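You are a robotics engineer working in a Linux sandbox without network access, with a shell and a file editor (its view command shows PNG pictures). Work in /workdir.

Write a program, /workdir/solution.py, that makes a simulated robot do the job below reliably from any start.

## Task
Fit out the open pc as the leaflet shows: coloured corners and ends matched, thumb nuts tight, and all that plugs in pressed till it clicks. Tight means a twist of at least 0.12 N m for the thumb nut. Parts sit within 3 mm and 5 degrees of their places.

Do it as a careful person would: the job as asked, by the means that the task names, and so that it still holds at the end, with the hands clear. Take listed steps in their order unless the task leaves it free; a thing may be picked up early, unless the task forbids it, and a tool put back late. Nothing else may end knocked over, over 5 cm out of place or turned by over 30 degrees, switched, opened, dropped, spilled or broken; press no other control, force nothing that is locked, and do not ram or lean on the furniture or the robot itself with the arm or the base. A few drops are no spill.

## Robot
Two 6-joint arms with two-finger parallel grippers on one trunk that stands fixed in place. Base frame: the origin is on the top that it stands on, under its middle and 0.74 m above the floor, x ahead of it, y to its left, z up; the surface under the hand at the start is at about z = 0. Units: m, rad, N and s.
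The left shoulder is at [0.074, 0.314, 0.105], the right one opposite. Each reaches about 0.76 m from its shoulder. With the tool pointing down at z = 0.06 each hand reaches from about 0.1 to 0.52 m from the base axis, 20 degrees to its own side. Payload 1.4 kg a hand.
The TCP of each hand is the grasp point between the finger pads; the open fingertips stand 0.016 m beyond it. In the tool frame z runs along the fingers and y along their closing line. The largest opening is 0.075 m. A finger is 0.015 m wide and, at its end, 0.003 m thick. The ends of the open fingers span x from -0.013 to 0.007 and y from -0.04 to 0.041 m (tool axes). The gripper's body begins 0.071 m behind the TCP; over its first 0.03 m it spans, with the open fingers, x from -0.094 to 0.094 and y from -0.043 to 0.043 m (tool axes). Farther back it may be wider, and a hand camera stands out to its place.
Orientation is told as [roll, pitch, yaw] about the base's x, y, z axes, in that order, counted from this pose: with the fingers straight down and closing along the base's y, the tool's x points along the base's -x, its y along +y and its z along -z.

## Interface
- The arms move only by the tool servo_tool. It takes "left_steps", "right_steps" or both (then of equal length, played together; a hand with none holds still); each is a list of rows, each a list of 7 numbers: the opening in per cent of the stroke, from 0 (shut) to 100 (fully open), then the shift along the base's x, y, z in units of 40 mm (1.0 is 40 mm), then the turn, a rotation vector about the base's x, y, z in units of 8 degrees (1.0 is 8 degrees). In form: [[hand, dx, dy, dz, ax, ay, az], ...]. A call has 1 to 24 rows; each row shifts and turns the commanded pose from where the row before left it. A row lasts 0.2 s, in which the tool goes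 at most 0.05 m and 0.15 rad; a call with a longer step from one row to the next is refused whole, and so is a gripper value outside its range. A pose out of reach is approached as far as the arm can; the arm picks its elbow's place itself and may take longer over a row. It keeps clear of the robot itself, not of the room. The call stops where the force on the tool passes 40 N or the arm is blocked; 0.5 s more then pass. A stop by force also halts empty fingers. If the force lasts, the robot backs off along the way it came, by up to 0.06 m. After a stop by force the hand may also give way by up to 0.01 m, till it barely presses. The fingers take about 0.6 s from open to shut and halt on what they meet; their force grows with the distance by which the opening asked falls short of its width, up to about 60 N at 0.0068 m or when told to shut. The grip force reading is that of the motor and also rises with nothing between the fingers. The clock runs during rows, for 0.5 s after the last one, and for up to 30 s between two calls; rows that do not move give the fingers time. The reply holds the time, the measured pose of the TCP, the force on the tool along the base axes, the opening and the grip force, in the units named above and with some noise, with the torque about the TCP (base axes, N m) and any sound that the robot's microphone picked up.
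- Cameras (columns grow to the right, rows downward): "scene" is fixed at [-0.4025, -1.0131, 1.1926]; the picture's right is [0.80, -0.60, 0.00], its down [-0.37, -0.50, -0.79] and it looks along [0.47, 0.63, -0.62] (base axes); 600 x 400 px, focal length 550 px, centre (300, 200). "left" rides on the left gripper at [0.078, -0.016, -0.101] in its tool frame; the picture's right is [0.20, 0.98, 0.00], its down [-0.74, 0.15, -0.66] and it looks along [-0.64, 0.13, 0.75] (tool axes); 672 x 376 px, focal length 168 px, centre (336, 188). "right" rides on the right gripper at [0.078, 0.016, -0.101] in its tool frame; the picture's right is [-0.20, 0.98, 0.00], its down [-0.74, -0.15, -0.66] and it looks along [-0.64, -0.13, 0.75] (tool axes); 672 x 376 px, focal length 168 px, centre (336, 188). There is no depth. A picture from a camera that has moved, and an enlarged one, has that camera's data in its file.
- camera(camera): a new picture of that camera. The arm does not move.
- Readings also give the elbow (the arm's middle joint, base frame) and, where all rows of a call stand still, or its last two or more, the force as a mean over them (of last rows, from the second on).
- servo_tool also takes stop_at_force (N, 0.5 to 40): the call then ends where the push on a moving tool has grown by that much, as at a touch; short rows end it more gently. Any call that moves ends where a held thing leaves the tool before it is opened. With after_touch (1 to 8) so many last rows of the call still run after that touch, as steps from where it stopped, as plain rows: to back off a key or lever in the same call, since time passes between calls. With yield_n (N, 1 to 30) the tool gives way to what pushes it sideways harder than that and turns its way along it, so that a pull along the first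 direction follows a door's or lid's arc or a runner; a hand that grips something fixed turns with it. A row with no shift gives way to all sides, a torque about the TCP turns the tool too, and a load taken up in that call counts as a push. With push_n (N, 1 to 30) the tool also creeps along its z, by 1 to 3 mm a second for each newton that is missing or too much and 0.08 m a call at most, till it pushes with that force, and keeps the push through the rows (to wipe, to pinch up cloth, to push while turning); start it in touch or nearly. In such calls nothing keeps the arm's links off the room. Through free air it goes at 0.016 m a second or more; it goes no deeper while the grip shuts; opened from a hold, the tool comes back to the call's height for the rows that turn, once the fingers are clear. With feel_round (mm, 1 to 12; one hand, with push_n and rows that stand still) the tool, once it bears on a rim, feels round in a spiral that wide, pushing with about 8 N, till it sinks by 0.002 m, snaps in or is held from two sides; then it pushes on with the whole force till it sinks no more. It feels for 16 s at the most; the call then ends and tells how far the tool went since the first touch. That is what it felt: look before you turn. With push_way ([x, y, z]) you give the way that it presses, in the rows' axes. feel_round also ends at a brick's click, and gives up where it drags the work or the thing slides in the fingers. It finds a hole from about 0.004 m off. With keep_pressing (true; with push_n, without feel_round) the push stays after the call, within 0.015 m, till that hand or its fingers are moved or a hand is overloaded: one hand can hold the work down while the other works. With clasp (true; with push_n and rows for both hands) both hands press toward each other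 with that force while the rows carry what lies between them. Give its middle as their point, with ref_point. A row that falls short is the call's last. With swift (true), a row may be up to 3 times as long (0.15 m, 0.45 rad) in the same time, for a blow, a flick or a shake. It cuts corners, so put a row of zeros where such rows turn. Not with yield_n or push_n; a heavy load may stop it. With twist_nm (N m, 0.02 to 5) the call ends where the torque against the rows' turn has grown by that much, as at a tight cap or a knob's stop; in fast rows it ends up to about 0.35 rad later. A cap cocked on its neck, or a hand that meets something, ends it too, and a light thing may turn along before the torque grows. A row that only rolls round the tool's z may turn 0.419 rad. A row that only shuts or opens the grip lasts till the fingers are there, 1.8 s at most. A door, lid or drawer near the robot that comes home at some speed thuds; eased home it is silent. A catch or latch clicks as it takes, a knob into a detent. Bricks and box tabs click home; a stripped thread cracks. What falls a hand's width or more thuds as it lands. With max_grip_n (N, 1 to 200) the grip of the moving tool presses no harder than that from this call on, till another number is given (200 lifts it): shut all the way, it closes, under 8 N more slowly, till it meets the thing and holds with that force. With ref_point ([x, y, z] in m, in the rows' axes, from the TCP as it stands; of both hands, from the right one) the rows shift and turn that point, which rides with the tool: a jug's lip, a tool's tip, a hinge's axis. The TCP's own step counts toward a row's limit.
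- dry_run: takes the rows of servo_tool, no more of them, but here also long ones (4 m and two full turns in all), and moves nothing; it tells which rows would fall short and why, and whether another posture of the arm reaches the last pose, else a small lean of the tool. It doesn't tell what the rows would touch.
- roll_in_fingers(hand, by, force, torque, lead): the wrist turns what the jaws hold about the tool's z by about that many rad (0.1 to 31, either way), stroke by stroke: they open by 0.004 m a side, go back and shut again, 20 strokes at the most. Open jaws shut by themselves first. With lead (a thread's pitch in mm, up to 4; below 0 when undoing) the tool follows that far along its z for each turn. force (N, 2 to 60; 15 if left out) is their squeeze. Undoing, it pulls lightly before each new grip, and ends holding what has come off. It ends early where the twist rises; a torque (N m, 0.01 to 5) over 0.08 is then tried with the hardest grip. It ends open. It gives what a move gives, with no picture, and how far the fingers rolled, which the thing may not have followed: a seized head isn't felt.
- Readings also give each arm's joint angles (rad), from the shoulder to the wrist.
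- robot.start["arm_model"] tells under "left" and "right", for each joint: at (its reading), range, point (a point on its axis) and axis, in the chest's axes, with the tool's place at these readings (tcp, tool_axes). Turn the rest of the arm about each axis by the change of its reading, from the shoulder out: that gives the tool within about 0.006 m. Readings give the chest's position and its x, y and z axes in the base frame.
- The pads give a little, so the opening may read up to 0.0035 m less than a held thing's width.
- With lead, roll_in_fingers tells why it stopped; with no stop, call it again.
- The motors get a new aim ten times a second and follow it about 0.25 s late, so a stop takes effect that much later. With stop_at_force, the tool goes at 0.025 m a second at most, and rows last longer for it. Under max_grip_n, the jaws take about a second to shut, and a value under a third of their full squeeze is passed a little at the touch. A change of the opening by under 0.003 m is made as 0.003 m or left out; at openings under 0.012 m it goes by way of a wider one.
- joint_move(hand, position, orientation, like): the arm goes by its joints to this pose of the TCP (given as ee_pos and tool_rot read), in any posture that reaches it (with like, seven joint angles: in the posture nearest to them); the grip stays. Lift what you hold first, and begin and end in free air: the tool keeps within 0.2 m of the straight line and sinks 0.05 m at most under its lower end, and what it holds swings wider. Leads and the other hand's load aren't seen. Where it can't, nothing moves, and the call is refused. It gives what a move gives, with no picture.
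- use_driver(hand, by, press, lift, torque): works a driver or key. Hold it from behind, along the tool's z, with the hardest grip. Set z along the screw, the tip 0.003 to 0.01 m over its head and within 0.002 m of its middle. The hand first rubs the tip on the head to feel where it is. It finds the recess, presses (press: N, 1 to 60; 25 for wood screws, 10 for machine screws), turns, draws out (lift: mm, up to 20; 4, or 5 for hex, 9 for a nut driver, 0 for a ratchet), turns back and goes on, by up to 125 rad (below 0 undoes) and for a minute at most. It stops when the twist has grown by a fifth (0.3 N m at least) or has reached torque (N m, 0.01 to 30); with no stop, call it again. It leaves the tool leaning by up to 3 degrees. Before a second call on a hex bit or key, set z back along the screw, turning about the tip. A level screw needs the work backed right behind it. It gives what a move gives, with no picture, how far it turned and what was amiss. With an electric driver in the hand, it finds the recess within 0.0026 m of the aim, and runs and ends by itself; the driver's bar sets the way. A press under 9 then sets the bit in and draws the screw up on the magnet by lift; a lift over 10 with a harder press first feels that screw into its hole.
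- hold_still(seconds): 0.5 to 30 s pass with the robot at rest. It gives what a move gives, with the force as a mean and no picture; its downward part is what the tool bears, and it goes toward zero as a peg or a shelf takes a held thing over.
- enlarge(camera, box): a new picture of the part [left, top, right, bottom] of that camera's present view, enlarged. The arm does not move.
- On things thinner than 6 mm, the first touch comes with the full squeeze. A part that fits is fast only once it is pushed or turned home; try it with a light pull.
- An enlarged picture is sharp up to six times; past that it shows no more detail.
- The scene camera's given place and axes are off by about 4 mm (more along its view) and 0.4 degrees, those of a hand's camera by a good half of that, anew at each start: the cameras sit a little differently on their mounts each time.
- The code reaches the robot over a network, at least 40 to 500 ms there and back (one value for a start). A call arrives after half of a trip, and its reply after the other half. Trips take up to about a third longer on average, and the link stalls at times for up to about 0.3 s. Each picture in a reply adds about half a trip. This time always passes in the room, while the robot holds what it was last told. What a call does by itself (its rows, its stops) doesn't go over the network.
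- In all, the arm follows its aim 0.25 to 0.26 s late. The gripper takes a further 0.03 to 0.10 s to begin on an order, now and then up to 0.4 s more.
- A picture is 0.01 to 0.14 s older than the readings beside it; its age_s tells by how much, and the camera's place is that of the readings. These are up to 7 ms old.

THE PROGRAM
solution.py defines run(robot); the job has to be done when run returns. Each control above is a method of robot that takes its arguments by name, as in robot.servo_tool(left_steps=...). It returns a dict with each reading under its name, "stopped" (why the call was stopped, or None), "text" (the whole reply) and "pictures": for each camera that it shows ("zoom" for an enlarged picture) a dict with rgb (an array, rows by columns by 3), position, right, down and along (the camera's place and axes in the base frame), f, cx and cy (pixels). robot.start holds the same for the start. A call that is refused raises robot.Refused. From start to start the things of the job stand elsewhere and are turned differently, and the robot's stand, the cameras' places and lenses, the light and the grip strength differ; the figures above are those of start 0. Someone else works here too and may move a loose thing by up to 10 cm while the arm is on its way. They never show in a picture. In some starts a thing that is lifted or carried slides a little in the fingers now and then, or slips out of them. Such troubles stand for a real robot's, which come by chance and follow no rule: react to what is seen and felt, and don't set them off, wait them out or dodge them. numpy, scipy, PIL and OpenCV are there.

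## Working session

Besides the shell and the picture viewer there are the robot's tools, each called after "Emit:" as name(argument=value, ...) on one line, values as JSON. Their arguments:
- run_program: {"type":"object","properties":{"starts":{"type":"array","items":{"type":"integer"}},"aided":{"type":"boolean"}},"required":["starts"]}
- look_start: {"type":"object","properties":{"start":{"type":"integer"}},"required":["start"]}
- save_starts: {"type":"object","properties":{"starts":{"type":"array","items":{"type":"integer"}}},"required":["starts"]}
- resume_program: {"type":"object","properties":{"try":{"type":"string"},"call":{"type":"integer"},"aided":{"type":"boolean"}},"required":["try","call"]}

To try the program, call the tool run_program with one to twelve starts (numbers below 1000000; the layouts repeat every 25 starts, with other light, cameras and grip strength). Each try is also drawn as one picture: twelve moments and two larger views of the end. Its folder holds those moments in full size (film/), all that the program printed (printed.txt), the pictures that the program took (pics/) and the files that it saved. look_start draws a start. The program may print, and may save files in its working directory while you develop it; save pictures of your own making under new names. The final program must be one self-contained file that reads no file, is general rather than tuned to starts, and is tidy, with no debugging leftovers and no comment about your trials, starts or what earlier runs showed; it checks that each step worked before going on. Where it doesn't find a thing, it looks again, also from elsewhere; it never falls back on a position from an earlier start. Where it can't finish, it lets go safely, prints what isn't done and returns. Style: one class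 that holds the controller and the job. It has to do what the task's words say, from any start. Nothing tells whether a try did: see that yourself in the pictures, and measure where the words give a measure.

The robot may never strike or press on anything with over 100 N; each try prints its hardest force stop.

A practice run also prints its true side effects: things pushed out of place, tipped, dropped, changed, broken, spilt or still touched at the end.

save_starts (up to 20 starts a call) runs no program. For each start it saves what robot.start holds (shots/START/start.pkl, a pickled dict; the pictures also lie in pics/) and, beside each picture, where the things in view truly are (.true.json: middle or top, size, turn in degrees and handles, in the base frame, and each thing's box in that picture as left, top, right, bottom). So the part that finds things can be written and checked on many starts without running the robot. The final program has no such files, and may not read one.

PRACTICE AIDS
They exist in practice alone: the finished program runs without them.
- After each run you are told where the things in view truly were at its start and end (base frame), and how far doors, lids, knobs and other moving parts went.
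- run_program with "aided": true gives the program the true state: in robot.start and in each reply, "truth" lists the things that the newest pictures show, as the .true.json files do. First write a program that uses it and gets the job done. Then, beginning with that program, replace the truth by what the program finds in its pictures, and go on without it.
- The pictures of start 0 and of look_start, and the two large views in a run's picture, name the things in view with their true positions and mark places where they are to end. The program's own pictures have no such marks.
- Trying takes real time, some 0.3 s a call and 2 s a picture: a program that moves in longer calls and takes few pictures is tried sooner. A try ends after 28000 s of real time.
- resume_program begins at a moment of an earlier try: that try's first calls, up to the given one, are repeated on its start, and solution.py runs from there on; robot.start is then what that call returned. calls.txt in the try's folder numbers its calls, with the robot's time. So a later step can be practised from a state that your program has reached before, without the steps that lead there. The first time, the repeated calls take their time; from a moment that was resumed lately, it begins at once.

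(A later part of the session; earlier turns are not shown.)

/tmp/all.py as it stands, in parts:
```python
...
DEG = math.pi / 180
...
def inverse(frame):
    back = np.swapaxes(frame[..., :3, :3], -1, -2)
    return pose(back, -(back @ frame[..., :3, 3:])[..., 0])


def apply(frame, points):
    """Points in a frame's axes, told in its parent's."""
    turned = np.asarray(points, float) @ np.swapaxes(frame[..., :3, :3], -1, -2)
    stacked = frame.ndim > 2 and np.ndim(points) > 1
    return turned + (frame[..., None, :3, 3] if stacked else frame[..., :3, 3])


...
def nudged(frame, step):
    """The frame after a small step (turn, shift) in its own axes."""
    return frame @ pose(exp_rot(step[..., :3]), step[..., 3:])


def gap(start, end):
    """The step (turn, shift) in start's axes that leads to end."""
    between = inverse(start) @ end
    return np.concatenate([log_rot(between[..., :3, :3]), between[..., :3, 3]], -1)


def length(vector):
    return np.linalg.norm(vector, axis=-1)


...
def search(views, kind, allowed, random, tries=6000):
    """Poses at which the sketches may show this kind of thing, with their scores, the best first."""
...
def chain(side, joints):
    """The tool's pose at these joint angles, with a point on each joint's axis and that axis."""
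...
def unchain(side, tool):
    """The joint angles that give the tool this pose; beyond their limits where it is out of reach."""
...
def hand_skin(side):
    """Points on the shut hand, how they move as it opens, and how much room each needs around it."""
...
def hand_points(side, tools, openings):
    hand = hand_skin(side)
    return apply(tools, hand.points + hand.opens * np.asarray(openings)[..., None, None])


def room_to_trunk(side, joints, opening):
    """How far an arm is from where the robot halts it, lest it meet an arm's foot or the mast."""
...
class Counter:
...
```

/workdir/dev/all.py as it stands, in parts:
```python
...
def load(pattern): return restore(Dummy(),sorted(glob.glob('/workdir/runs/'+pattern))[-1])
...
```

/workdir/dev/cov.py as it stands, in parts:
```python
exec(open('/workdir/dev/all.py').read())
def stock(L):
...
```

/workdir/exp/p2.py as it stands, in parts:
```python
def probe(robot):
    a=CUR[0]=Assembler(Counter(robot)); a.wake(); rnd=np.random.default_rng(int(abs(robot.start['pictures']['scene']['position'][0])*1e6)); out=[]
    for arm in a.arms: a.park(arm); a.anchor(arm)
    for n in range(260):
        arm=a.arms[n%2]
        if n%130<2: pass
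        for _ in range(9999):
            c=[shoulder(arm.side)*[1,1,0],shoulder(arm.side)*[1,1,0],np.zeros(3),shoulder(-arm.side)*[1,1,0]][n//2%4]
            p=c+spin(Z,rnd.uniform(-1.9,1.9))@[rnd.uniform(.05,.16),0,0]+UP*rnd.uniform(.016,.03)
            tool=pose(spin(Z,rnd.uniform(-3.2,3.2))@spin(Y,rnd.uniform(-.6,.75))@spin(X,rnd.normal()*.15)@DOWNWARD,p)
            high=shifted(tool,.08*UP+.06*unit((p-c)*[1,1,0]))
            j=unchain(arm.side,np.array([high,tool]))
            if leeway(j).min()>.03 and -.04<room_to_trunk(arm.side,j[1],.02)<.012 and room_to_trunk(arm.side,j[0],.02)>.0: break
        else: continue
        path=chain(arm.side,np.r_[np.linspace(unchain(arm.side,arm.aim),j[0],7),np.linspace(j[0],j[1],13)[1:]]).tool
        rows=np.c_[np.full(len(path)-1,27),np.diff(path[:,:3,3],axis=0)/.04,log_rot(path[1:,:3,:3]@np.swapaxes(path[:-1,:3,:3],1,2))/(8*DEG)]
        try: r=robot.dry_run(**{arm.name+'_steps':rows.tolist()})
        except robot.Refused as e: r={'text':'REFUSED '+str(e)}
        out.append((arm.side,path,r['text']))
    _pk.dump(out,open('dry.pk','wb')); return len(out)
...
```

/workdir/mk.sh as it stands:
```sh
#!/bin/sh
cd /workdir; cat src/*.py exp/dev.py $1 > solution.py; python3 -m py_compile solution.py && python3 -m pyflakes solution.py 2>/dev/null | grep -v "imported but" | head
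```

Emit:
run_program(starts=[0,1,2])

```text
start 0: the program ran to its end; ended at 85 s after 272 calls; force stops 0; side effects: none; picture: runs/036_start0/film.png
truly, at the start (base frame, m): processor middle [0.266, -0.085, 0.023], turned -94.0 degrees; large heat sink middle [0.41, -0.112, 0.018], turned -90.0 degrees; white case fan middle [0.254, -0.191, 0.036], turned -94.0 degrees; power supply middle [0.502, -0.119, 0.028], turned -2.0 degrees; thumb nut middle [0.201, 0.102, 0.008], turned 88.0 degrees; thumb nut middle [0.42, -0.264, 0.008], turned -79.0 degrees; thumb nut middle [0.107, 0.056, 0.008], turned -118.0 degrees; small heat sink middle [0.383, -0.207, 0.01], turned -91.0 degrees; memory module middle [0.212, 0.428, 0.029], turned -93.0 degrees; memory module middle [0.256, 0.425, 0.029], turned -93.0 degrees; graphics card middle [0.352, 0.421, 0.043], turned -93.0 degrees; network card middle [0.573, 0.384, 0.006], turned 8.0 degrees; disk drive middle [0.4, 0.418, 0.046], turned -93.0 degrees; disk drive middle [0.445, 0.415, 0.046], turned -93.0 degrees; plus key cap middle [0.424, -0.331, 0.006], turned -82.0 degrees; num lock key cap middle [0.348, -0.334, 0.006], turned -108.0 degrees
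truly, at the end (base frame, m): processor middle [0.266, -0.085, 0.023], turned -94.0 degrees; large heat sink middle [0.41, -0.112, 0.018], turned -90.0 degrees; white case fan middle [0.254, -0.191, 0.036], turned -94.0 degrees; power supply middle [0.502, -0.119, 0.028], turned -2.0 degrees; thumb nut middle [0.42, -0.264, 0.008], turned -79.0 degrees; thumb nut middle [0.215, -0.149, 0.011], turned -163.0 degrees; red cooler fan middle [0.616, -0.173, 0.008], turned 65.0 degrees; memory module middle [0.212, 0.428, 0.029], turned -93.0 degrees; memory module middle [0.256, 0.425, 0.029], turned -93.0 degrees; graphics card middle [0.352, 0.421, 0.043], turned -93.0 degrees; network card middle [0.573, 0.384, 0.006], turned 8.0 degrees; disk drive middle [0.4, 0.418, 0.046], turned -93.0 degrees; disk drive middle [0.445, 0.415, 0.046], turned -93.0 degrees; two key cap middle [0.276, -0.442, 0.006], turned -108.0 degrees; three key cap middle [0.279, -0.386, 0.006], turned -68.0 degrees; one key cap middle [0.279, -0.336, 0.006], turned -71.0 degrees
260

start 1: the program ran to its end; ended at 78 s after 272 calls; force stops 0; side effects: none; picture: runs/036_start1/film.png
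truly, at the start (base frame, m): processor middle [0.268, -0.392, 0.023], turned -93.0 degrees; large heat sink middle [0.151, -0.414, 0.018], turned 149.0 degrees; white case fan middle [0.259, -0.498, 0.036], turned -93.0 degrees; power supply middle [0.531, -0.41, 0.028], turned 94.0 degrees; thumb nut middle [0.397, -0.433, 0.008], turned 21.0 degrees; thumb nut middle [0.188, -0.262, 0.008], turned 24.0 degrees; thumb nut middle [0.187, -0.015, 0.008], turned 88.0 degrees; thumb nut middle [0.332, -0.406, 0.016], turned 81.0 degrees; red cooler fan middle [0.533, -0.504, 0.008], turned 179.0 degrees; small heat sink middle [0.392, -0.381, 0.01], turned 135.0 degrees; memory module middle [0.206, 0.185, 0.029], turned -104.0 degrees; memory module middle [0.248, 0.174, 0.029], turned -104.0 degrees; graphics card middle [0.342, 0.151, 0.043], turned -104.0 degrees; network card middle [0.291, 0.26, 0.017], turned -78.0 degrees; disk drive middle [0.388, 0.138, 0.046], turned -104.0 degrees; disk drive middle [0.433, 0.127, 0.046], turned -104.0 degrees
truly, at the end (base frame, m): processor middle [0.268, -0.392, 0.023], turned -93.0 degrees; large heat sink middle [0.151, -0.414, 0.018], turned 149.0 degrees; white case fan middle [0.259, -0.498, 0.036], turned -93.0 degrees; power supply middle [0.531, -0.41, 0.028], turned 94.0 degrees; thumb nut middle [0.397, -0.433, 0.008], turned 21.0 degrees; thumb nut middle [0.332, -0.406, 0.016], turned 81.0 degrees; red cooler fan middle [0.533, -0.504, 0.008], turned 179.0 degrees; small heat sink middle [0.392, -0.381, 0.01], turned 135.0 degrees; memory module middle [0.206, 0.185, 0.029], turned -104.0 degrees; memory module middle [0.248, 0.174, 0.029], turned -104.0 degrees; graphics card middle [0.342, 0.151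, 0.043], turned -104.0 degrees; network card middle [0.291, 0.26, 0.017], turned -78.0 degrees; disk drive middle [0.388, 0.138, 0.046], turned -104.0 degrees; disk drive middle [0.433, 0.127, 0.046], turned -104.0 degrees; purple usb lead middle [0.212, 0.46, 0.003]; pegged foam holder middle [0.287, -0.449, 0.01], turned -93.0 degrees
260

start 2: the program ran to its end; ended at 33 s after 272 calls; force stops 0; side effects: none; picture: runs/036_start2/film.png
truly, at the start (base frame, m): large heat sink middle [0.401, -0.177, 0.018], turned -83.0 degrees; white case fan middle [0.257, -0.26, 0.036], turned -90.0 degrees; power supply middle [0.635, -0.216, 0.028], turned -10.0 degrees; thumb nut middle [0.179, 0.059, 0.008], turned -43.0 degrees; thumb nut middle [0.121, -0.033, 0.008], turned -115.0 degrees; thumb nut middle [0.384, -0.319, 0.008], turned -4.0 degrees; thumb nut middle [0.496, -0.151, 0.008], turned -138.0 degrees; red cooler fan middle [0.516, -0.278, 0.008], turned 139.0 degrees; memory module middle [0.257, 0.367, 0.029], turned -97.0 degrees; memory module middle [0.301, 0.362, 0.029], turned -97.0 degrees; graphics card middle [0.512, 0.139, 0.008], turned 89.0 degrees; network card middle [0.198, 0.318, 0.006], turned 78.0 degrees; disk drive middle [0.444, 0.344, 0.046], turned -97.0 degrees; disk drive middle [0.489, 0.338, 0.046], turned -97.0 degrees; slotted foam holder middle [0.374, 0.353, 0.014], turned -97.0 degrees; plus key cap middle [0.424, -0.381, 0.006], turned -82.0 degrees
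truly, at the end (base frame, m): processor middle [0.261, -0.154, 0.023], turned -90.0 degrees; large heat sink middle [0.401, -0.177, 0.018], turned -83.0 degrees; white case fan middle [0.257, -0.26, 0.036], turned -90.0 degrees; power supply middle [0.635, -0.216, 0.028], turned -10.0 degrees; thumb nut middle [0.384, -0.319, 0.008], turned -4.0 degrees; thumb nut middle [0.496, -0.151, 0.008], turned -138.0 degrees; red cooler fan middle [0.516, -0.278, 0.008], turned 139.0 degrees; small heat sink middle [0.187, -0.155, 0.01], turned -164.0 degrees; memory module middle [0.257, 0.367, 0.029], turned -97.0 degrees; memory module middle [0.301, 0.362, 0.029], turned -97.0 degrees; graphics card middle [0.512, 0.139, 0.008], turned 89.0 degrees; network card middle [0.198, 0.318, 0.006], turned 78.0 degrees; disk drive middle [0.444, 0.344, 0.046], turned -97.0 degrees; disk drive middle [0.489, 0.338, 0.046], turned -97.0 degrees; three key cap middle [0.279, -0.436, 0.006], turned -68.0 degrees; one key cap middle [0.279, -0.386, 0.006], turned -71.0 degrees
260
```

```bash
cd /workdir && cat > /tmp/t.py <<'EOF'
exec(open('/workdir/dev/all.py').read())
import re,collections
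D=[d for s in (0,1,2) for d in pickle.load(open('/workdir/runs/036_start%d/dry.pk'%s,'rb'))]
print(collections.Counter(re.sub(r'[-\d.]+','#',re.sub(r'(row [\d, ]+)','row',t))[:130] for _,_,t in D).most_common(8))
R=[]
for side,path,t in D:
    m=re.search(r'\(row (\d+): ([^;]*);',t)
    if m:
        k=int(m.group(1))
        if 'meet' in m.group(2) and k>6: R+=[(side,path[k],1,m.group(2)),(side,path[k-1],0,'')]
    elif 'REFUSED' not in t: R.append((side,path[-1],0,'free'))
pickle.dump(R,open('/tmp/R.pk','wb'))
T=np.array([r[1] for r in R]); S=np.array([r[0] for r in R]); B=np.array([r[2] for r in R])
room=np.array([room_to_trunk(s,unchain(s,t),.02) for s,t in zip(S,T)])
own=length(T[:,:2,3]-np.c_[0*S+.06,.3*S])<.22; oth=length(T[:,:2,3]-np.c_[0*S+.06,-.3*S])<.22; mast=~own&~oth
for n,m in (('own',own),('oth',oth),('mast',mast)):
    print(n,m.sum(),B[m].sum(),'blocked room pct',np.percentile(room[m&(B==1)]*1e3,[0,10,50,90,100]) if (m&(B==1)).any() else '','free',np.percentile(room[m&(B==0)]*1e3,[0,10,50,90,100]),collections.Counter(r[3] for r,x in zip(R,m) if x and r[2]))
EOF
python3 /tmp/t.py
```

```text
[("left hand would fall short: row(row: the arm would meet the robot's body; short by # m and # rad; no clear posture reaches the las", 305), ("right hand would fall short: row(row: the arm would meet the robot's body; short by # m and # rad; no clear posture reaches the la", 294), ('every row is in reach', 92), ('right hand would fall short: row(row: the arm would meet the other arm; short by # m and # rad; no clear posture reaches the last ', 45), ('left hand would fall short: row(row: the arm would meet the other arm; short by # m and # rad; no clear posture reaches the last p', 42), ('right hand would fall short: row(row: the arm would meet the other arm; short by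 # m and # rad; another posture of the arm reaches', 1), ("left hand would fall short: row(row: the arm would meet the robot's body; short by # m and # rad; another posture of the arm reach", 1)]
own 830 391 blocked room pct [-27.8  -5.9  13.3  29.7  48.3] free [-22.9  -3.7  17.9  35.2  55. ] Counter({"the arm would meet the robot's body": 391})
oth 294 133 blocked room pct [-25.4  -3.4  13.   37.2  51.1] free [-19.5  -2.2  14.5  40.5  52.9] Counter({"the arm would meet the robot's body": 89, 'the arm would meet the other arm': 44})
mast 194 89 blocked room pct [-26.1 -20.4   2.   19.5  34.5] free [-26.3 -16.8   2.5  23.9  41.1] Counter({"the arm would meet the robot's body": 89})
```

```bash
cd /workdir && cat > /tmp/t.py <<'EOF'
exec(open('/workdir/dev/all.py').read())
from scipy.optimize import differential_evolution as de
R=pickle.load(open('/tmp/R.pk','rb'))
T=np.array([r[1] for r in R]); S=np.array([r[0] for r in R]); B=np.array([r[2] for r in R])
own=length(T[:,:2,3]-np.c_[0*S+.06,.3*S])<.22; oth=length(T[:,:2,3]-np.c_[0*S+.06,-.3*S])<.22; mast=~own&~oth
def err(d,b): # best threshold
    o=np.argsort(d); c=np.cumsum(b[o]); e=(np.arange(1,len(d)+1)-c)+(b.sum()-c); k=e.argmin(); return e[k],d[o][k]
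P=np.array([hand_points(s,t,.02) for s,t in zip(S,T)]); H=hand_skin(1); L=H.points
groups={'all':L[:,2]<1,'notip':L[:,2]<-.014,'palm':L[:,2]<-.070,'fingers':L[:,2]>-.07,'nocam':L[:,0]<.02}
for n,m,sg in (('own',own,1),('oth',oth&np.array(['other' not in r[3] for r in R]),-1)):
    Q=P[m]-np.c_[0*S+.06,.3*S*sg,0*S][m][:,None]; Q[...,1]*=(S[m]*sg)[:,None]
    for g,sel in groups.items():
        q=Q[:,sel]
        best=min((err(np.hypot(length(q[...,:2]-[dx,0]),np.maximum(np.maximum(q[...,2]-h,lo-q[...,2]),0)).min(1),B[m])+(h,lo,dx) for h in (.02,.04,.06,.08,.1,.12,.15) for lo in (0,h/2,h) for dx in (-.02,0,.02)))
        print(n,g,m.sum(),np.array(best)*[1,1e3,1e3,1e3,1e3])
i=np.nonzero(own&(B==1))[0]
X_=[]
for k in i[:400]:
    foot=inverse(T[k])@np.r_[.06,.3*S[k],.05,1]; X_.append([length(T[k][:2,3]-[.06,.3*S[k]])*1e3,T[k][2,3]*1e3,math.atan2(S[k]*(T[k][1,3]-.3*S[k]),T[k][0,3]-.06)/DEG,*foot[:3]*1e3])
X_=np.array(X_); print(np.percentile(X_,[0,10,50,90,100],axis=0))
im=np.zeros((500,1000,3),np.uint8)
for r,z,az,x,y,zz in X_:
    cv2.circle(im,(int(250+x),int(250+y)),2,cv2.applyColorMap(np.uint8([[np.clip(128+zz,0,255)]]),cv2.COLORMAP_TURBO)[0,0].tolist(),-1)
    cv2.circle(im,(int(750+r*math.sin(az*DEG)),int(350-r*math.cos(az*DEG))),2,cv2.applyColorMap(np.uint8([[np.clip(2*z,0,255)]]),cv2.COLORMAP_TURBO)[0,0].tolist(),-1)
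for c in ((250,250),(750,350)):
    for r in (1,50,100,150): cv2.circle(im,c,r,(90,90,90),1)
cv2.imwrite('/tmp/b.png',im)
EOF
python3 /tmp/t.py
```

```text
own all 830 [349.   97.3  80.    0.    0. ]
own notip 830 [343.   96.9  80.    0.    0. ]
own palm 830 [359.  110.6  80.   80.  -20. ]
own fingers 830 [324.   90.7 100.  100.    0. ]
own nocam 830 [326.   90.2 100.  100.    0. ]
oth all 250 [86.  56.3 80.   0.  20. ]
oth notip 250 [ 78.  119.8  20.    0.  -20. ]
oth palm 250 [88.  76.8 60.   0.  20. ]
oth fingers 250 [ 74.   73.1 120.    0.    0. ]
oth nocam 250 [ 75.   73.1 120.    0.    0. ]
[[  81.    17.1 -120.6 -145.1 -219.2  -93. ]
 [ 106.2   32.7  -93.4  -73.9 -132.9  -41.3]
 [ 133.6   60.   -14.3   48.4  -15.8    2.3]
 [ 179.4   78.7   87.9  130.9  133.6   36.6]
 [ 220.   102.   109.4  210.2  216.9   83.5]]
```

View /tmp/b.png

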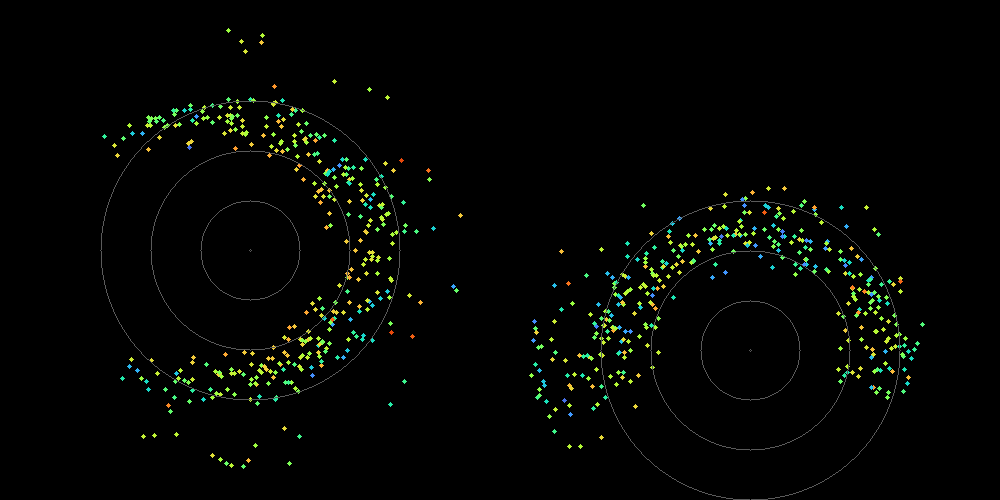

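```bash
cd /workdir && python3 -c "
import pickle
D=pickle.load(open('runs/036_start0/dry.pk','rb'))
for s,p,t in D[:6]: print(s,t[-190:])
"; cat > /tmp/t.py <<'EOF'
exec(open('/workdir/dev/all.py').read())
from scipy.optimize import differential_evolution as de
R=pickle.load(open('/tmp/R.pk','rb'))
T=np.array([r[1] for r in R]); S=np.array([r[0] for r in R]); B=np.array([r[2] for r in R]); O=np.array(['other' in r[3] for r in R]); O[1:]|=O[:-1]&(B[1:]==0)
M=np.diag([1.,-1,1,1]); T=np.where(S[:,None,None]>0,T,M@T@M)
J=unchain(1,T); K=chain(1,J)
own=length(T[:,:2,3]-[.06,.3])<.2; oth=length(T[:,:2,3]-[.06,-.3])<.2; mast=~own&~oth
def seg(a,b,c,d):
    p=a[:,None]+np.linspace(0,1,9)[:,None]*(b-a)[:,None]
    return room_along(c[...,None,:],d[...,None,:]+1e-9,p).min(1) if c.ndim>1 else room_along(c,d+1e-9,p).min(1)
def ra(start,end,points):
    way=end-start; share=np.clip(((points-start)*way).sum(-1)/(way*way).sum(-1),0,1); return length(points-start-share[...,None]*way)
room_along=ra
def loss(d,b): return np.mean(1/(1+np.exp(np.clip(-d*(2*b-1)/.003,-30,30))))
for n,m,y in (('own',own,.3),('oth',oth&~O,-.3),('mast',mast,0)):
    def f(x):
        a=apply(T[m],x[0:3]*[1,1,1]); b=apply(T[m],x[3:6]); return seg(a,b,np.array([x[6],y+x[7],x[8]]),np.array([x[9],y+x[10],x[11]]))-x[12]
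    r=de(lambda x:loss(f(x),B[m]),[(-.1,.1),(-.02,.02),(-.1,.03),(-.1,.1),(-.02,.02),(-.25,.0),(-.1,.12),(-.05,.05),(-.1,.15),(-.1,.12),(-.05,.05),(0,.3),(.03,.2)],maxiter=150,popsize=8,seed=1,polish=False,tol=0)
    d=f(r.x); print(n,m.sum(),'loss %.3f'%r.fun,r.x*1e3,'blocked',np.percentile(d[B[m]==1]*1e3,[0,10,50,90,100]),'free',np.percentile(d[B[m]==0]*1e3,[0,10,50,90,100]))
EOF
OMP_NUM_THREADS=1 python3 /tmp/t.py
```

```text
1 would meet the robot's body; short by 0.003 m and 0.0 rad; no clear posture reaches the last pose from here; it does with the tool turned by [-0.244, -0.017, -0.105] rad about the base axes)
-1 m would meet the robot's body; short by 0.006 m and 0.0 rad; no clear posture reaches the last pose from here; it does with the tool turned by [-0.017, 0.262, 0.035] rad about the base axes)
1 left hand would fall short: row 13, 14, 15, 16, 17, 18 (row 13: the arm would meet the robot's body; short by 0.006 m and 0.0 rad; no clear posture reaches the last pose from here)
-1  fall short: row 6, 7, 8, 9, 10, 11, 12, 13, 14, 15, 16, 17, 18 (row 6: the arm would meet the robot's body; short by 0.065 m and 0.663 rad; no clear posture reaches the last pose from here)
1 he arm would meet the robot's body; short by 0.01 m and 0.0 rad; no clear posture reaches the last pose from here; it does with the tool turned by [0.0, 0.227, 0.14] rad about the base axes)
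-1 arm would meet the robot's body; short by 0.005 m and 0.0 rad; no clear posture reaches the last pose from here; it does with the tool turned by [-0.262, 0.035, 0.0] rad about the base axes)
own 782 loss 0.391 [ -34.9   -2.1  -58.2  -39.7  -11.3 -190.1   28.4  -45.3   12.4   49.     3.9   72.6  147. ] blocked [-34.1  -9.8   2.3  30.5  81.4] free [-26.1  -3.7   9.3  36.6  81.3]
oth 192 loss 0.330 [-20.2 -19.9 -34.4 -22.1  20.  -44.5  65.4  43.6  56.1 -12.2  -9.8  99.7  86.1] blocked [-32.2 -11.8  -1.4  16.3  74.3] free [-24.4  -4.9   8.1  26.6  73.8]
mast 260 loss 0.351 [-28.6 -19.8 -66.9 -38.4  17.2 -82.1  53.  -17.4   4.8 -35.3  13.8 149.   81.2] blocked [-19.2 -11.4   0.2  30.4  64.4] free [-14.2  -4.4   8.3  42.2 128.4]
```

```bash
cd /workdir && cat > /tmp/t.py <<'EOF'
exec(open('/workdir/dev/all.py').read())
import re
D=[d for s in (0,1,2) for d in pickle.load(open('/workdir/runs/036_start%d/dry.pk'%s,'rb'))]
M=np.diag([1.,-1,1,1]); F=[];Bd=[]
for side,path,t in D:
    path=path if side>0 else M@path@M
    m=re.search(r'\(row (\d+): ([^;]*); short by ([\d.]+) m and ([\d.]+)',t)
    if not m: F+=list(path[5:]); continue
    k=int(m.group(1)); F+=list(path[max(1,k-3):k])
    if 'body' in m.group(2) and k>6:
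        sh=min(1,float(m.group(3))/length(path[k][:3,3]-path[k-1][:3,3])); Bd.append(nudged(path[k],sh*gap(path[k],path[k-1])))
F=np.array(F);Bd=np.array(Bd); T=np.r_[F,Bd]; isb=np.arange(len(T))>=len(F); print(len(F),len(Bd))
pickle.dump((T,isb),open('/tmp/T.pk','wb'))
J=unchain(1,T); K=chain(1,J); H=hand_skin(1); L=H.points
P=hand_points(1,T,np.full(len(T),.02))
A={'tip':P[:,L[:,2]>-.014],'fing':P[:,L[:,2]>-.07],'palm':P[:,(L[:,2]<-.07)&(L[:,0]<.02)],'cam':P[:,(L[:,0]>.06)],'hand':P,'tcp':T[:,None,:3,3]}
for n,i in (('fore',2),('wr',3)): A[n]=K.points[:,i,None]+np.linspace(0,1,8)[:,None]*(K.points[:,i+1]-K.points[:,i])[:,None]
for z in (-.03,-.06,-.09,-.12,-.166):
    for x in (0,-.044): A['p%.0f,%.0f'%(x*1e3,z*1e3)]=apply(T,[[x,0,z]])
feat={}
for n,q in A.items():
    for y in (.3,-.3):
        for h in (0,.03,.06,.1,.15): feat[n,'foot',y,h]=np.hypot(length(q[...,:2]-[.06,y]),np.maximum(q[...,2]-h,0)).min(1)
        for h in (.006,.02,.04): feat[n,'plate',y,h]=length(np.maximum(np.abs(q-[.06,y,0])-[.038,.102,h],0)).min(1)
    feat[n,'upper']=room_along(K.points[:,1,None],K.points[:,2,None],q).min(1) if 0 else np.array([room_along(a,b,p).min() for a,b,p in zip(K.points[:,1],K.points[:,2],q)])
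    feat[n,'mast']=room_along(np.array([.038,0,0]),np.array([-.12,0,.6]),q).min(1)
    for h in (.0,.03,.06,.1): feat[n,'beam',h]=room_along(np.array([.06,-.3,h]),np.array([.06,.3,h]),q).min(1); feat[n,'post',h]=np.hypot(length(q[...,:2]),np.maximum(q[...,2]-h,0)).min(1)
left=isb.copy()
for _ in range(5):
    S=sorted(((((f<np.percentile(f[~isb],.5)+.004)&left).sum(),np.percentile(f[~isb],.5),k) for k,f in feat.items()),key=lambda x:-x[0])[:4]
    print(left.sum(),[(n,round(t*1e3),k) for n,t,k in S]); left&=~(feat[S[0][2]]<S[0][1]+.004)
print(np.percentile(J[isb]*100,[0,10,50,90,100],axis=0))
EOF
OMP_NUM_THREADS=1 python3 /tmp/t.py
```

```text
3352 569
569 [(np.int64(569), 0, ('fore', 'upper')), (np.int64(180), 0, ('hand', 'beam', 0.1)), (np.int64(165), 0, ('fing', 'beam', 0.1)), (np.int64(102), 0, ('fing', 'beam', 0.06))]
0 [(np.int64(0), 93, ('tip', 'foot', 0.3, 0)), (np.int64(0), 85, ('tip', 'foot', 0.3, 0.03)), (np.int64(0), 83, ('tip', 'foot', 0.3, 0.06)), (np.int64(0), 83, ('tip', 'foot', 0.3, 0.1))]
0 [(np.int64(0), 93, ('tip', 'foot', 0.3, 0)), (np.int64(0), 85, ('tip', 'foot', 0.3, 0.03)), (np.int64(0), 83, ('tip', 'foot', 0.3, 0.06)), (np.int64(0), 83, ('tip', 'foot', 0.3, 0.1))]
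0 [(np.int64(0), 93, ('tip', 'foot', 0.3, 0)), (np.int64(0), 85, ('tip', 'foot', 0.3, 0.03)), (np.int64(0), 83, ('tip', 'foot', 0.3, 0.06)), (np.int64(0), 83, ('tip', 'foot', 0.3, 0.1))]
0 [(np.int64(0), 93, ('tip', 'foot', 0.3, 0)), (np.int64(0), 85, ('tip', 'foot', 0.3, 0.03)), (np.int64(0), 83, ('tip', 'foot', 0.3, 0.06)), (np.int64(0), 83, ('tip', 'foot', 0.3, 0.1))]
[[-234.7  -98.8   66.3   33.1   83.2 -200.2]
 [-132.8  -61.3  131.4   84.   118.3 -150.6]
 [ 121.3  -23.1  234.4  115.5  158.2  -10.4]
 [ 168.7   65.9  254.   132.3  195.9  144.2]
 [ 259.1  100.5  285.5  144.9  228.2  201.7]]
```

```bash
cd /workdir && sed -i 's/for k,f in feat.items())/for k,f in feat.items() if np.percentile(f[~isb],.5)>.015)/; s/\[(n,round/[(int(n),round/' /tmp/t.py && OMP_NUM_THREADS=1 python3 /tmp/t.py | cut -c1-230 | head -6; cat > /tmp/t2.py <<'EOF'
exec(open('/workdir/dev/all.py').read())
T,isb=pickle.load(open('/tmp/T.pk','rb'))
im=np.zeros((420,1260,3),np.uint8)
for t,b in list(zip(T,isb)):
    if b and length(t[:2,3]-[.06,.3])<.2 and t[1,3]>.17:
      for k,z in enumerate((.0,.06,.12)):
        f=inverse(t)@np.r_[.06,.3,z,1]*1e3
        cv2.circle(im,(int(210+420*k+f[0]),int(210+f[1])),2,cv2.applyColorMap(np.uint8([[np.clip(128+1.5*(f[2]+z*1e3-60),0,255)]]),cv2.COLORMAP_TURBO)[0,0].tolist(),-1)
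for k in range(3): cv2.rectangle(im,(210+420*k-94,167),(210+420*k+7,253),(99,99,99))
cv2.imwrite('/tmp/b.png',im)
EOF
python3 /tmp/t2.py
```

```text
3352 569
569 [(53, 112, ('p-44,-60', 'upper')), (43, 131, ('p-44,-60', 'foot', 0.3, 0.1)), (39, 24, ('cam', 'upper')), (39, 24, ('hand', 'upper'))]
516 [(39, 24, ('cam', 'upper')), (39, 24, ('hand', 'upper')), (35, 50, ('p-44,-30', 'plate', 0.3, 0.04)), (33, 83, ('p-44,-60', 'plate', 0.3, 0.02))]
477 [(34, 50, ('p-44,-30', 'plate', 0.3, 0.04)), (33, 83, ('p-44,-60', 'plate', 0.3, 0.02)), (32, 73, ('p-44,-30', 'plate', 0.3, 0.006)), (32, 94, ('p-44,-60', 'plate', 0.3, 0.006))]
443 [(24, 34, ('palm', 'post', 0.1)), (21, 25, ('hand', 'post', 0.1)), (20, 71, ('cam', 'foot', 0.3, 0.06)), (20, 109, ('p-44,-30', 'foot', -0.3, 0.06))]
419 [(20, 71, ('cam', 'foot', 0.3, 0.06)), (20, 109, ('p-44,-30', 'foot', -0.3, 0.06)), (20, 116, ('p-44,-60', 'foot', -0.3, 0.1)), (19, 51, ('cam', 'foot', 0.3, 0.1))]
```

View /tmp/b.png

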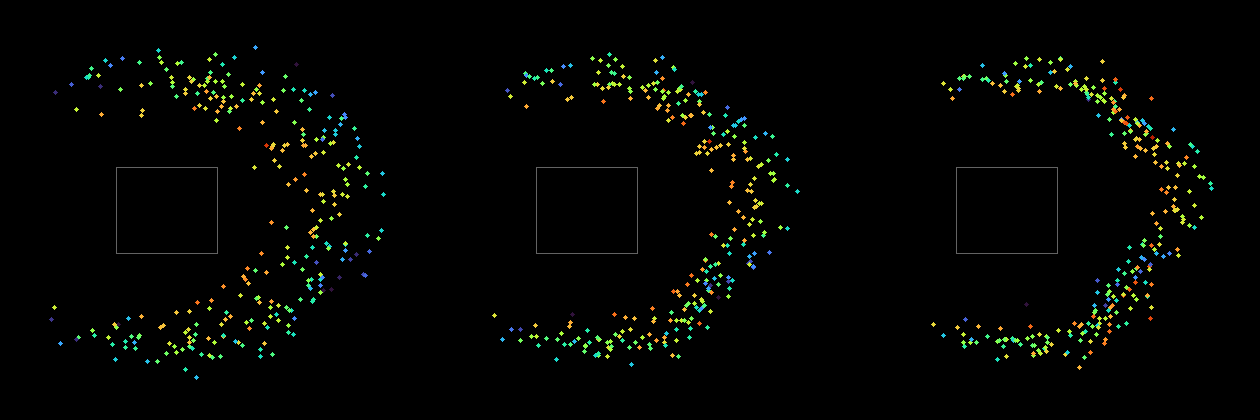

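```bash
cd /workdir && cat > /tmp/t.py <<'EOF'
exec(open('/workdir/dev/all.py').read())
T,isb=pickle.load(open('/tmp/T.pk','rb'))
K=chain(1,unchain(1,T))
def ra(start,end,points):
    way=end-start; share=np.clip(((points-start)*way).sum(-1)/(way*way).sum(-1),0,1); return length(points-start-share[...,None]*way)
def rooms(x):
    c=x[:4*N].reshape(N,4); b=x[4*N:]; P=apply(T,c[:,:3]); Q=np.abs(P*[0,1,0])+P*[1,0,1]
    p1,p2=K.points[:,1,None],K.points[:,2,None]
    d=[ra(np.array([b[0],.3,b[1]]),np.array([b[0],.3,b[2]]),Q)-.05, ra(p1+b[3]*(p2-p1),p2,P)-b[4], ra(np.array([b[5],0,b[6]]),np.array([b[7],0,b[8]]),P)-b[9], ra(np.array([.06,.3-b[10],b[11]]),np.array([.06,.3+b[10],b[11]]),Q)-b[12]]
    return np.array(d)-c[:,3]
def res(x):
    d=rooms(x).min((0,2)); return np.where(isb,d,np.minimum(d,0))*1e3
rnd=np.random.default_rng(int(sys.argv[1])); N=5; best=None
for k in range(7):
    x=np.r_[(np.array([[-.044,0,-.06,.06],[-.044,0,-.12,.06],[.08,-.016,-.11,.04],[0,0,0,.02],[-.044,0,-.02,.04]])+rnd.normal(size=(N,4))*.012).ravel(),.06,0,.1,0.01,.04,0,0,-.02,.3,.05,.06,.0,.02]
    r=least_squares(res,x,loss='soft_l1',f_scale=1.5,x_scale=.01,max_nfev=40)
    if best is None or r.cost<best.cost: best=r
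x=best.x; d=rooms(x); print('cost',best.cost,'\n',x[:4*N].reshape(N,4)*1e3,x[4*N:]*1e3); m=d.min((0,2))
print('blocked',np.percentile(m[isb]*1e3,[0,5,25,50,75,95,100]),'free',np.percentile(m[~isb]*1e3,[0,1,5]))
print(np.bincount(d[:,isb].transpose(1,0,2).reshape(isb.sum(),-1).argmin(1),minlength=4*N).reshape(4,N))
EOF
export OMP_NUM_THREADS=1; python3 /tmp/t.py 1 > /tmp/c1.txt & python3 /tmp/t.py 2; wait; cat /tmp/c1.txt
```

```text
cost 3878.9340333167847 
 [[ -38.2   13.5  -70.1   59.5]
 [ -39.3  -14.5  -75.4   62.6]
 [  78.2  -18.8 -122.    20. ]
 [  -2.2   37.9    0.2   20.3]
 [  -0.6  -40.4    0.7   20.6]] [  55.8   -0.   118.3   23.5   45.4   78.2 -122.4 -175.3  528.8   26.3   78.6   27.7   34.2]
blocked [-20.4  -6.4  -1.9   2.    5.8  11.4  49.5] free [-18.5  -5.3  -0.7]
[[ 2  8  4  3  5]
 [61 55 90  8  4]
 [28 62 12  8 25]
 [15 10  0 77 92]]
cost 3789.360725729355 
 [[ -38.9   15.1  -72.2   49.3]
 [ -71.4  -43.5  -68.6   20.1]
 [  76.   -18.6 -121.7   13. ]
 [  -4.4   34.4   -3.4   13.6]
 [  -5.7  -35.8  -15.4   20.8]] [   68.8     0.    122.4    17.2    53.9  1356.9 -3261.8 -1557.3  3928.7    33.5    74.3    31.7    44.7]
blocked [-12.7  -6.3  -1.5   1.7   6.   11.6  48.2] free [-11.9  -5.5  -0.7]
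[[  3   3   3   2   6]
 [ 59  20  93   7  29]
 [ 33  47  13   8  34]
 [ 16   5   1  81 106]]
```

```bash
cd /workdir && sed -i 's/for arm in a.arms: a.park(arm); a.anchor(arm)/for arm in a.arms: a.park(arm); a.grip(arm,.021); a.anchor(arm)/; s/-.04<room_to_trunk(arm.side,j\[1\],.02)<.012/-.03<room_to_trunk(arm.side,j[1],.02)<.03/' exp/p2.py && ./mk.sh exp/p2.py
```

```text
(no output)
```

Emit:
run_program(starts=[3,4,5])

```text
start 3: the program ran to its end; ended at 93 s after 274 calls; force stops 0; side effects: none; picture: runs/037_start3/film.png
truly, at the start (base frame, m): processor middle [0.252, -0.049, 0.023], turned -93.0 degrees; large heat sink middle [0.415, -0.079, 0.018], turned -102.0 degrees; white case fan middle [0.242, -0.154, 0.036], turned -93.0 degrees; power supply middle [0.619, -0.14, 0.028], turned 2.0 degrees; thumb nut middle [0.307, -0.214, 0.012], turned -130.0 degrees; thumb nut middle [0.17, -0.036, 0.008], turned -68.0 degrees; thumb nut middle [0.145, -0.172, 0.008], turned 17.0 degrees; thumb nut middle [0.204, -0.271, 0.008], turned 94.0 degrees; red cooler fan middle [0.123, 0.119, 0.008], turned -161.0 degrees; small heat sink middle [0.384, -0.201, 0.01], turned -121.0 degrees; memory module middle [0.307, 0.491, 0.029], turned -87.0 degrees; memory module middle [0.351, 0.493, 0.029], turned -87.0 degrees; graphics card middle [0.236, 0.392, 0.008], turned -14.0 degrees; network card middle [0.181, 0.483, 0.006], turned 180.0 degrees; disk drive middle [0.494, 0.501, 0.046], turned -87.0 degrees; disk drive middle [0.54, 0.504, 0.046], turned -87.0 degrees
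truly, at the end (base frame, m): processor middle [0.252, -0.049, 0.023], turned -93.0 degrees; large heat sink middle [0.415, -0.079, 0.018], turned -102.0 degrees; white case fan middle [0.242, -0.154, 0.036], turned -93.0 degrees; power supply middle [0.619, -0.14, 0.028], turned 2.0 degrees; thumb nut middle [0.307, -0.214, 0.012], turned -130.0 degrees; thumb nut middle [0.17, -0.036, 0.008], turned -68.0 degrees; thumb nut middle [0.204, -0.271, 0.008], turned 94.0 degrees; small heat sink middle [0.384, -0.201, 0.01], turned -121.0 degrees; memory module middle [0.307, 0.491, 0.029], turned -87.0 degrees; memory module middle [0.351, 0.493, 0.029], turned -87.0 degrees; graphics card middle [0.236, 0.392, 0.008], turned -14.0 degrees; network card middle [0.181, 0.483, 0.006], turned 180.0 degrees; disk drive middle [0.494, 0.501, 0.046], turned -87.0 degrees; disk drive middle [0.54, 0.504, 0.046], turned -87.0 degrees; two key cap middle [0.276, -0.392, 0.006], turned -108.0 degrees; three key cap middle [0.279, -0.336, 0.006], turned -68.0 degrees
260

start 4: the program ran to its end; ended at 36 s after 274 calls; force stops 0; side effects: none; picture: runs/037_start4/film.png
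truly, at the start (base frame, m): processor middle [0.261, -0.054, 0.023], turned -90.0 degrees; large heat sink middle [0.396, -0.079, 0.018], turned -86.0 degrees; white case fan middle [0.257, -0.16, 0.036], turned -90.0 degrees; power supply middle [0.58, -0.166, 0.028], turned -128.0 degrees; thumb nut middle [0.122, 0.147, 0.008], turned -135.0 degrees; thumb nut middle [0.138, -0.188, 0.008], turned 29.0 degrees; thumb nut middle [0.5, -0.077, 0.008], turned -67.0 degrees; red cooler fan middle [0.097, -0.069, 0.008], turned 23.0 degrees; small heat sink middle [0.377, -0.196, 0.01], turned -99.0 degrees; memory module middle [0.273, 0.416, 0.029], turned -88.0 degrees; memory module middle [0.317, 0.417, 0.029], turned -88.0 degrees; graphics card middle [0.413, 0.421, 0.043], turned -88.0 degrees; network card middle [0.17, 0.375, 0.006], turned 111.0 degrees; disk drive middle [0.461, 0.422, 0.046], turned -88.0 degrees; disk drive middle [0.507, 0.423, 0.046], turned -88.0 degrees; plus key cap middle [0.424, -0.281, 0.006], turned -82.0 degrees
truly, at the end (base frame, m): processor middle [0.261, -0.054, 0.023], turned -90.0 degrees; large heat sink middle [0.396, -0.079, 0.018], turned -86.0 degrees; white case fan middle [0.257, -0.16, 0.036], turned -90.0 degrees; power supply middle [0.58, -0.166, 0.028], turned -128.0 degrees; thumb nut middle [0.122, 0.147, 0.008], turned -135.0 degrees; thumb nut middle [0.198, -0.246, 0.008], turned 167.0 degrees; thumb nut middle [0.5, -0.077, 0.008], turned -67.0 degrees; red cooler fan middle [0.097, -0.069, 0.008], turned 23.0 degrees; small heat sink middle [0.377, -0.196, 0.01], turned -99.0 degrees; memory module middle [0.273, 0.416, 0.029], turned -88.0 degrees; memory module middle [0.317, 0.417, 0.029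], turned -88.0 degrees; graphics card middle [0.413, 0.421, 0.043], turned -88.0 degrees; network card middle [0.17, 0.375, 0.006], turned 111.0 degrees; disk drive middle [0.461, 0.422, 0.046], turned -88.0 degrees; disk drive middle [0.507, 0.423, 0.046], turned -88.0 degrees; two key cap middle [0.276, -0.392, 0.006], turned -108.0 degrees
260

start 5: the program ran to its end; ended at 76 s after 274 calls; force stops 0; side effects: none; picture: runs/037_start5/film.png
truly, at the start (base frame, m): processor middle [0.261, -0.154, 0.023], turned -90.0 degrees; large heat sink middle [0.41, -0.164, 0.018], turned -90.0 degrees; white case fan middle [0.257, -0.26, 0.036], turned -90.0 degrees; power supply middle [0.504, -0.137, 0.028], turned -1.0 degrees; thumb nut middle [0.212, 0.003, 0.008], turned -167.0 degrees; thumb nut middle [0.196, -0.245, 0.008], turned 156.0 degrees; thumb nut middle [0.166, 0.084, 0.008], turned -144.0 degrees; thumb nut middle [0.145, -0.25, 0.008], turned 147.0 degrees; red cooler fan middle [0.486, -0.264, 0.008], turned 127.0 degrees; small heat sink middle [0.116, -0.149, 0.01], turned 83.0 degrees; memory module middle [0.271, 0.36, 0.029], turned -89.0 degrees; memory module middle [0.315, 0.36, 0.029], turned -89.0 degrees; graphics card middle [0.182, 0.182, 0.008], turned -12.0 degrees; network card middle [0.171, 0.36, 0.006], turned -108.0 degrees; disk drive middle [0.459, 0.362, 0.046], turned -89.0 degrees; disk drive middle [0.505, 0.363, 0.046], turned -89.0 degrees
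truly, at the end (base frame, m): processor middle [0.261, -0.154, 0.023], turned -90.0 degrees; large heat sink middle [0.41, -0.164, 0.018], turned -90.0 degrees; power supply middle [0.504, -0.137, 0.028], turned -1.0 degrees; thumb nut middle [0.212, 0.003, 0.008], turned -167.0 degrees; thumb nut middle [0.196, -0.245, 0.008], turned 156.0 degrees; thumb nut middle [0.166, 0.084, 0.008], turned -144.0 degrees; thumb nut middle [0.145, -0.25, 0.008], turned 147.0 degrees; red cooler fan middle [0.486, -0.264, 0.008], turned 127.0 degrees; memory module middle [0.271, 0.36, 0.029], turned -89.0 degrees; memory module middle [0.315, 0.36, 0.029], turned -89.0 degrees; graphics card middle [0.182, 0.182, 0.008], turned -12.0 degrees; network card middle [0.171, 0.36, 0.006], turned -108.0 degrees; disk drive middle [0.459, 0.362, 0.046], turned -89.0 degrees; disk drive middle [0.505, 0.363, 0.046], turned -89.0 degrees; three key cap middle [0.279, -0.436, 0.006], turned -68.0 degrees; one key cap middle [0.279, -0.386, 0.006], turned -71.0 degrees
260
```

```bash
cd /workdir && cat > /tmp/t.py <<'EOF'
exec(open('/workdir/dev/all.py').read())
import re
M=np.diag([1.,-1,1,1]); T=[];isb=[];W=[]
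for run,w in (('036_start0',.075),('036_start1',.075),('036_start2',.075),('037_start3',.021),('037_start4',.021),('037_start5',.021)):
  for side,path,t in pickle.load(open('/workdir/runs/%s/dry.pk'%run,'rb')):
    path=path if side>0 else M@path@M
    m=re.search(r'\(row (\d+): ([^;]*); short by ([\d.]+) m and ([\d.]+)',t)
    if not m: T.append(path[-1]); isb.append(False); W.append(w); continue
    k=int(m.group(1))
    if 'body' in m.group(2) and k>6:
        sh=min(1,float(m.group(3))/length(path[k][:3,3]-path[k-1][:3,3])); T.append(nudged(path[k],sh*gap(path[k],path[k-1]))); isb.append(True); W.append(w)
T=np.array(T); isb=np.array(isb); W=np.array(W); print(len(T),isb.sum(),(isb&(W<.05)).sum())
K=chain(1,unchain(1,T))
def ra(start,end,points):
    way=end-start; share=np.clip(((points-start)*way).sum(-1)/(way*way).sum(-1),0,1); return length(points-start-share[...,None]*way)
def rooms(x):
    c=x[:4*N].reshape(N,4); b=x[4*N:]; L=np.tile(np.r_[c[:,:3],c[:,:3]*[1,-1,1]][[0,1,2,3,4,5,N,N+1,N+2,N+3,N+4]],(len(T),1,1)); R=c[[0,1,2,3,4,5,0,1,2,3,4],3]
    for k in (0,1): L[:,k,1]+=W/2; L[:,6+k,1]-=W/2
    P=np.einsum('nij,nkj->nki',T[:,:3,:3],L)+T[:,None,:3,3]; Q=np.abs(P*[0,1,0])+P*[1,0,1]
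    p1,p2=K.points[:,1,None],K.points[:,2,None]; ax=K.axes[:,1,None]
    d=[ra(np.array([.06,.3,0]),np.array([.06,.3,b[0]]),Q)-b[1], ra(p1,p2,P)-b[2], ra(p1+b[3]*ax,p1-b[3]*ax,P)-b[4], ra(np.array([b[5],0,0]),np.array([b[6],0,.6]),P)-b[7], length(np.maximum(np.abs(Q-[.06,.3,0])-b[8:11],0))-b[11]]
    return np.array(d)-R
def res(x):
    d=rooms(x).min((0,2)); return np.r_[np.where(isb,d,np.minimum(d,0))*1e3,x[3]*1e4]
rnd=np.random.default_rng(int(sys.argv[1])); N=6; best=None
for k in range(4):
    x=np.r_[(np.array([[0,0,0.012,.0],[-.05,.01,-.04,.01],[-.07,.025,-.08,.02],[-.015,.025,-.08,.02],[-.044,0,-.14,.03],[.085,-.016,-.11,.015]])+rnd.normal(size=(N,4))*.005).ravel(),.07,.055,.05,.02,.055,.038,-.12,.028,.04,.1,.02,.02]
    r=least_squares(res,x,loss='soft_l1',f_scale=1.5,x_scale=.01,max_nfev=40)
    if best is None or r.cost<best.cost: best=r
x=best.x; d=rooms(x); print('cost',best.cost,'\n',x[:4*N].reshape(N,4)*1e3,x[4*N:]*1e3); m=d.min((0,2))
for s in (W>.05,W<.05): print('blocked',np.percentile(m[isb&s]*1e3,[0,5,25,50,75,95,100]),'free',np.percentile(m[~isb&s]*1e3,[0,1,5]))
print(np.bincount(d[:,isb].transpose(1,0,2).reshape(isb.sum(),-1).argmin(1),minlength=55).reshape(5,11))
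EOF
export OMP_NUM_THREADS=1; python3 /tmp/t.py 1 > /tmp/c1.txt & python3 /tmp/t.py 2; wait; cat /tmp/c1.txt
```

```text
1335 973 404
cost 4723.955611059868 
 [[  -4.4   -2.4  -11.1    0. ]
 [ -59.7    1.9  -65.1    6.1]
 [ -78.5   25.1  -80.3   -3.4]
 [  -7.2   28.8  -68.8   -6.3]
 [ -66.7 -103.3 -167.2  -38.2]
 [  78.6  -19.2 -117.7   -8.4]] [ 126.8   75.1   72.6  -24.8  -28.3   28.1 -203.8   57.9   23.2   94.3   55.5   33. ]
blocked [-18.9  -7.9  -3.1   0.2   3.5  10.5  39.5] free [-11.   -6.3  -3.8]
blocked [-14.   -7.9  -3.    0.1   3.4   9.1  24.3] free [-13.3  -6.9  -0.5]
[[  4   3   2   0   0   9   6   3   1   0   1]
 [ 21  32   2  29   3 150  21  24   1   8   2]
 [  0   0   0   0   0   0   0   0   0   0   0]
 [ 17  17  16   2  16  27  43  49  25  11  10]
 [170  21   4   3   0   1 194  20   4   1   0]]
1335 973 404
cost 4599.824621941324 
 [[  -4.5   -2.7  -11.1    0. ]
 [ -59.7    3.   -63.7    4.7]
 [ -82.    26.7  -80.1   -6.7]
 [  -4.4   22.1  -58.8   -3.5]
 [ -77.1  126.4 -198.2  -43.2]
 [  85.   -20.1 -115.3  -13. ]] [ 141.9   74.6   70.3  -12.    70.7   26.9 -204.9   59.    23.5   94.7   56.1   32.6]
blocked [-19.6  -8.1  -3.2  -0.1   3.5   9.3  43.7] free [-7.3 -6.1 -3.9]
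blocked [-14.5  -7.2  -2.3   0.3   3.7   8.6  32.6] free [-7.7 -4.6 -0.4]
[[  3   3   2   0   0  26   4   4   1   0   0]
 [  0   0   0   0   0  96   0   0   0   0   1]
 [ 24  36   2  25   0  30  26  23   2   7   0]
 [ 17  18  16   4   8  22  45  53  26  10  14]
 [168  21   5   7   0   1 196  20   4   3   0]]
```

```bash
cd /workdir && python3 - <<'EOF'
s=open('/tmp/t.py').read()
s=s[:s.index('def rooms')]+'''
H=hand_skin(1); sel=np.nonzero(H.points[:,2]<.001)[0][::int(sys.argv[1])]
P=apply(T,H.points[sel]+H.opens[sel]*W[:,None,None]); Q=np.abs(P*[0,1,0])+P*[1,0,1]; cam=H.points[sel,0]>.02
p1,p2=K.points[:,1,None],K.points[:,2,None]; D2=ra(p1,p2,P)
def rooms(b):
    off=cam*b[9]
    return np.array([D2-b[0]+off, ra(np.array([b[1],0,0]),np.array([b[2],0,.6]),P)-b[3]+off, length(np.maximum(np.abs(Q-[.06,.3,0])-b[4:7],0))-b[7]+off, ra(np.array([.06,.3,0]),np.array([.06,.3,.11]),Q)-b[8]+off]).min(2)
def res(x):
    d=rooms(x).min(0); return np.where(isb,d,np.minimum(d,0))*1e3
x=least_squares(res,[.05,.028,-.2,.05,.025,.095,.055,.025,.055,.0],loss='soft_l1',f_scale=1.5,x_scale=.01,max_nfev=40); print(len(sel),x.cost,x.x*1e3)
d=rooms(x.x); m=d.min(0)
for k in range(4):
    s=isb&(d.argmin(0)==k)
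    if s.any(): print(k,s.sum(),np.percentile(m[s]*1e3,[0,5,25,50,75,95,100]))
print('free',np.percentile(m[~isb]*1e3,[0,1,5]))
'''
open('/tmp/t.py','w').write(s)
EOF
export OMP_NUM_THREADS=1; python3 /tmp/t.py 2 > /tmp/c1.txt & python3 /tmp/t.py 5; wait; cat /tmp/c1.txt
```

```text
1335 973 404
141 6083.784648047383 [  49.8   27.6 -231.5   44.1    7.7   76.7   45.4   38.1   61.7   14.5]
0 247 [-12.9  -6.6  -3.1  -0.1   4.1  15.8  24.8]
1 232 [-22.4 -10.9  -4.1   0.5   6.1  23.4  36. ]
2 448 [-15.4  -7.   -2.4   0.1   3.2   9.5  22.3]
3 46 [-12.4  -7.4  -3.1   0.7   5.8  21.4  29.1]
free [-11.2  -8.3  -4.4]
1335 973 404
351 5002.134615203098 [  48.4   36.2 -272.2   38.5    6.6   76.2   43.6   38.9   61.7   13.1]
0 247 [-13.   -7.2  -2.    0.1   2.5   9.9  21.7]
1 231 [-18.5  -8.6  -3.3   0.4   5.4  22.5  39.4]
2 432 [-16.7  -8.   -2.1   0.2   3.    8.5  13.4]
3 63 [-13.5  -9.3  -2.9   0.5   5.6  10.5  11.9]
free [-14.2  -9.9  -4.2]
```

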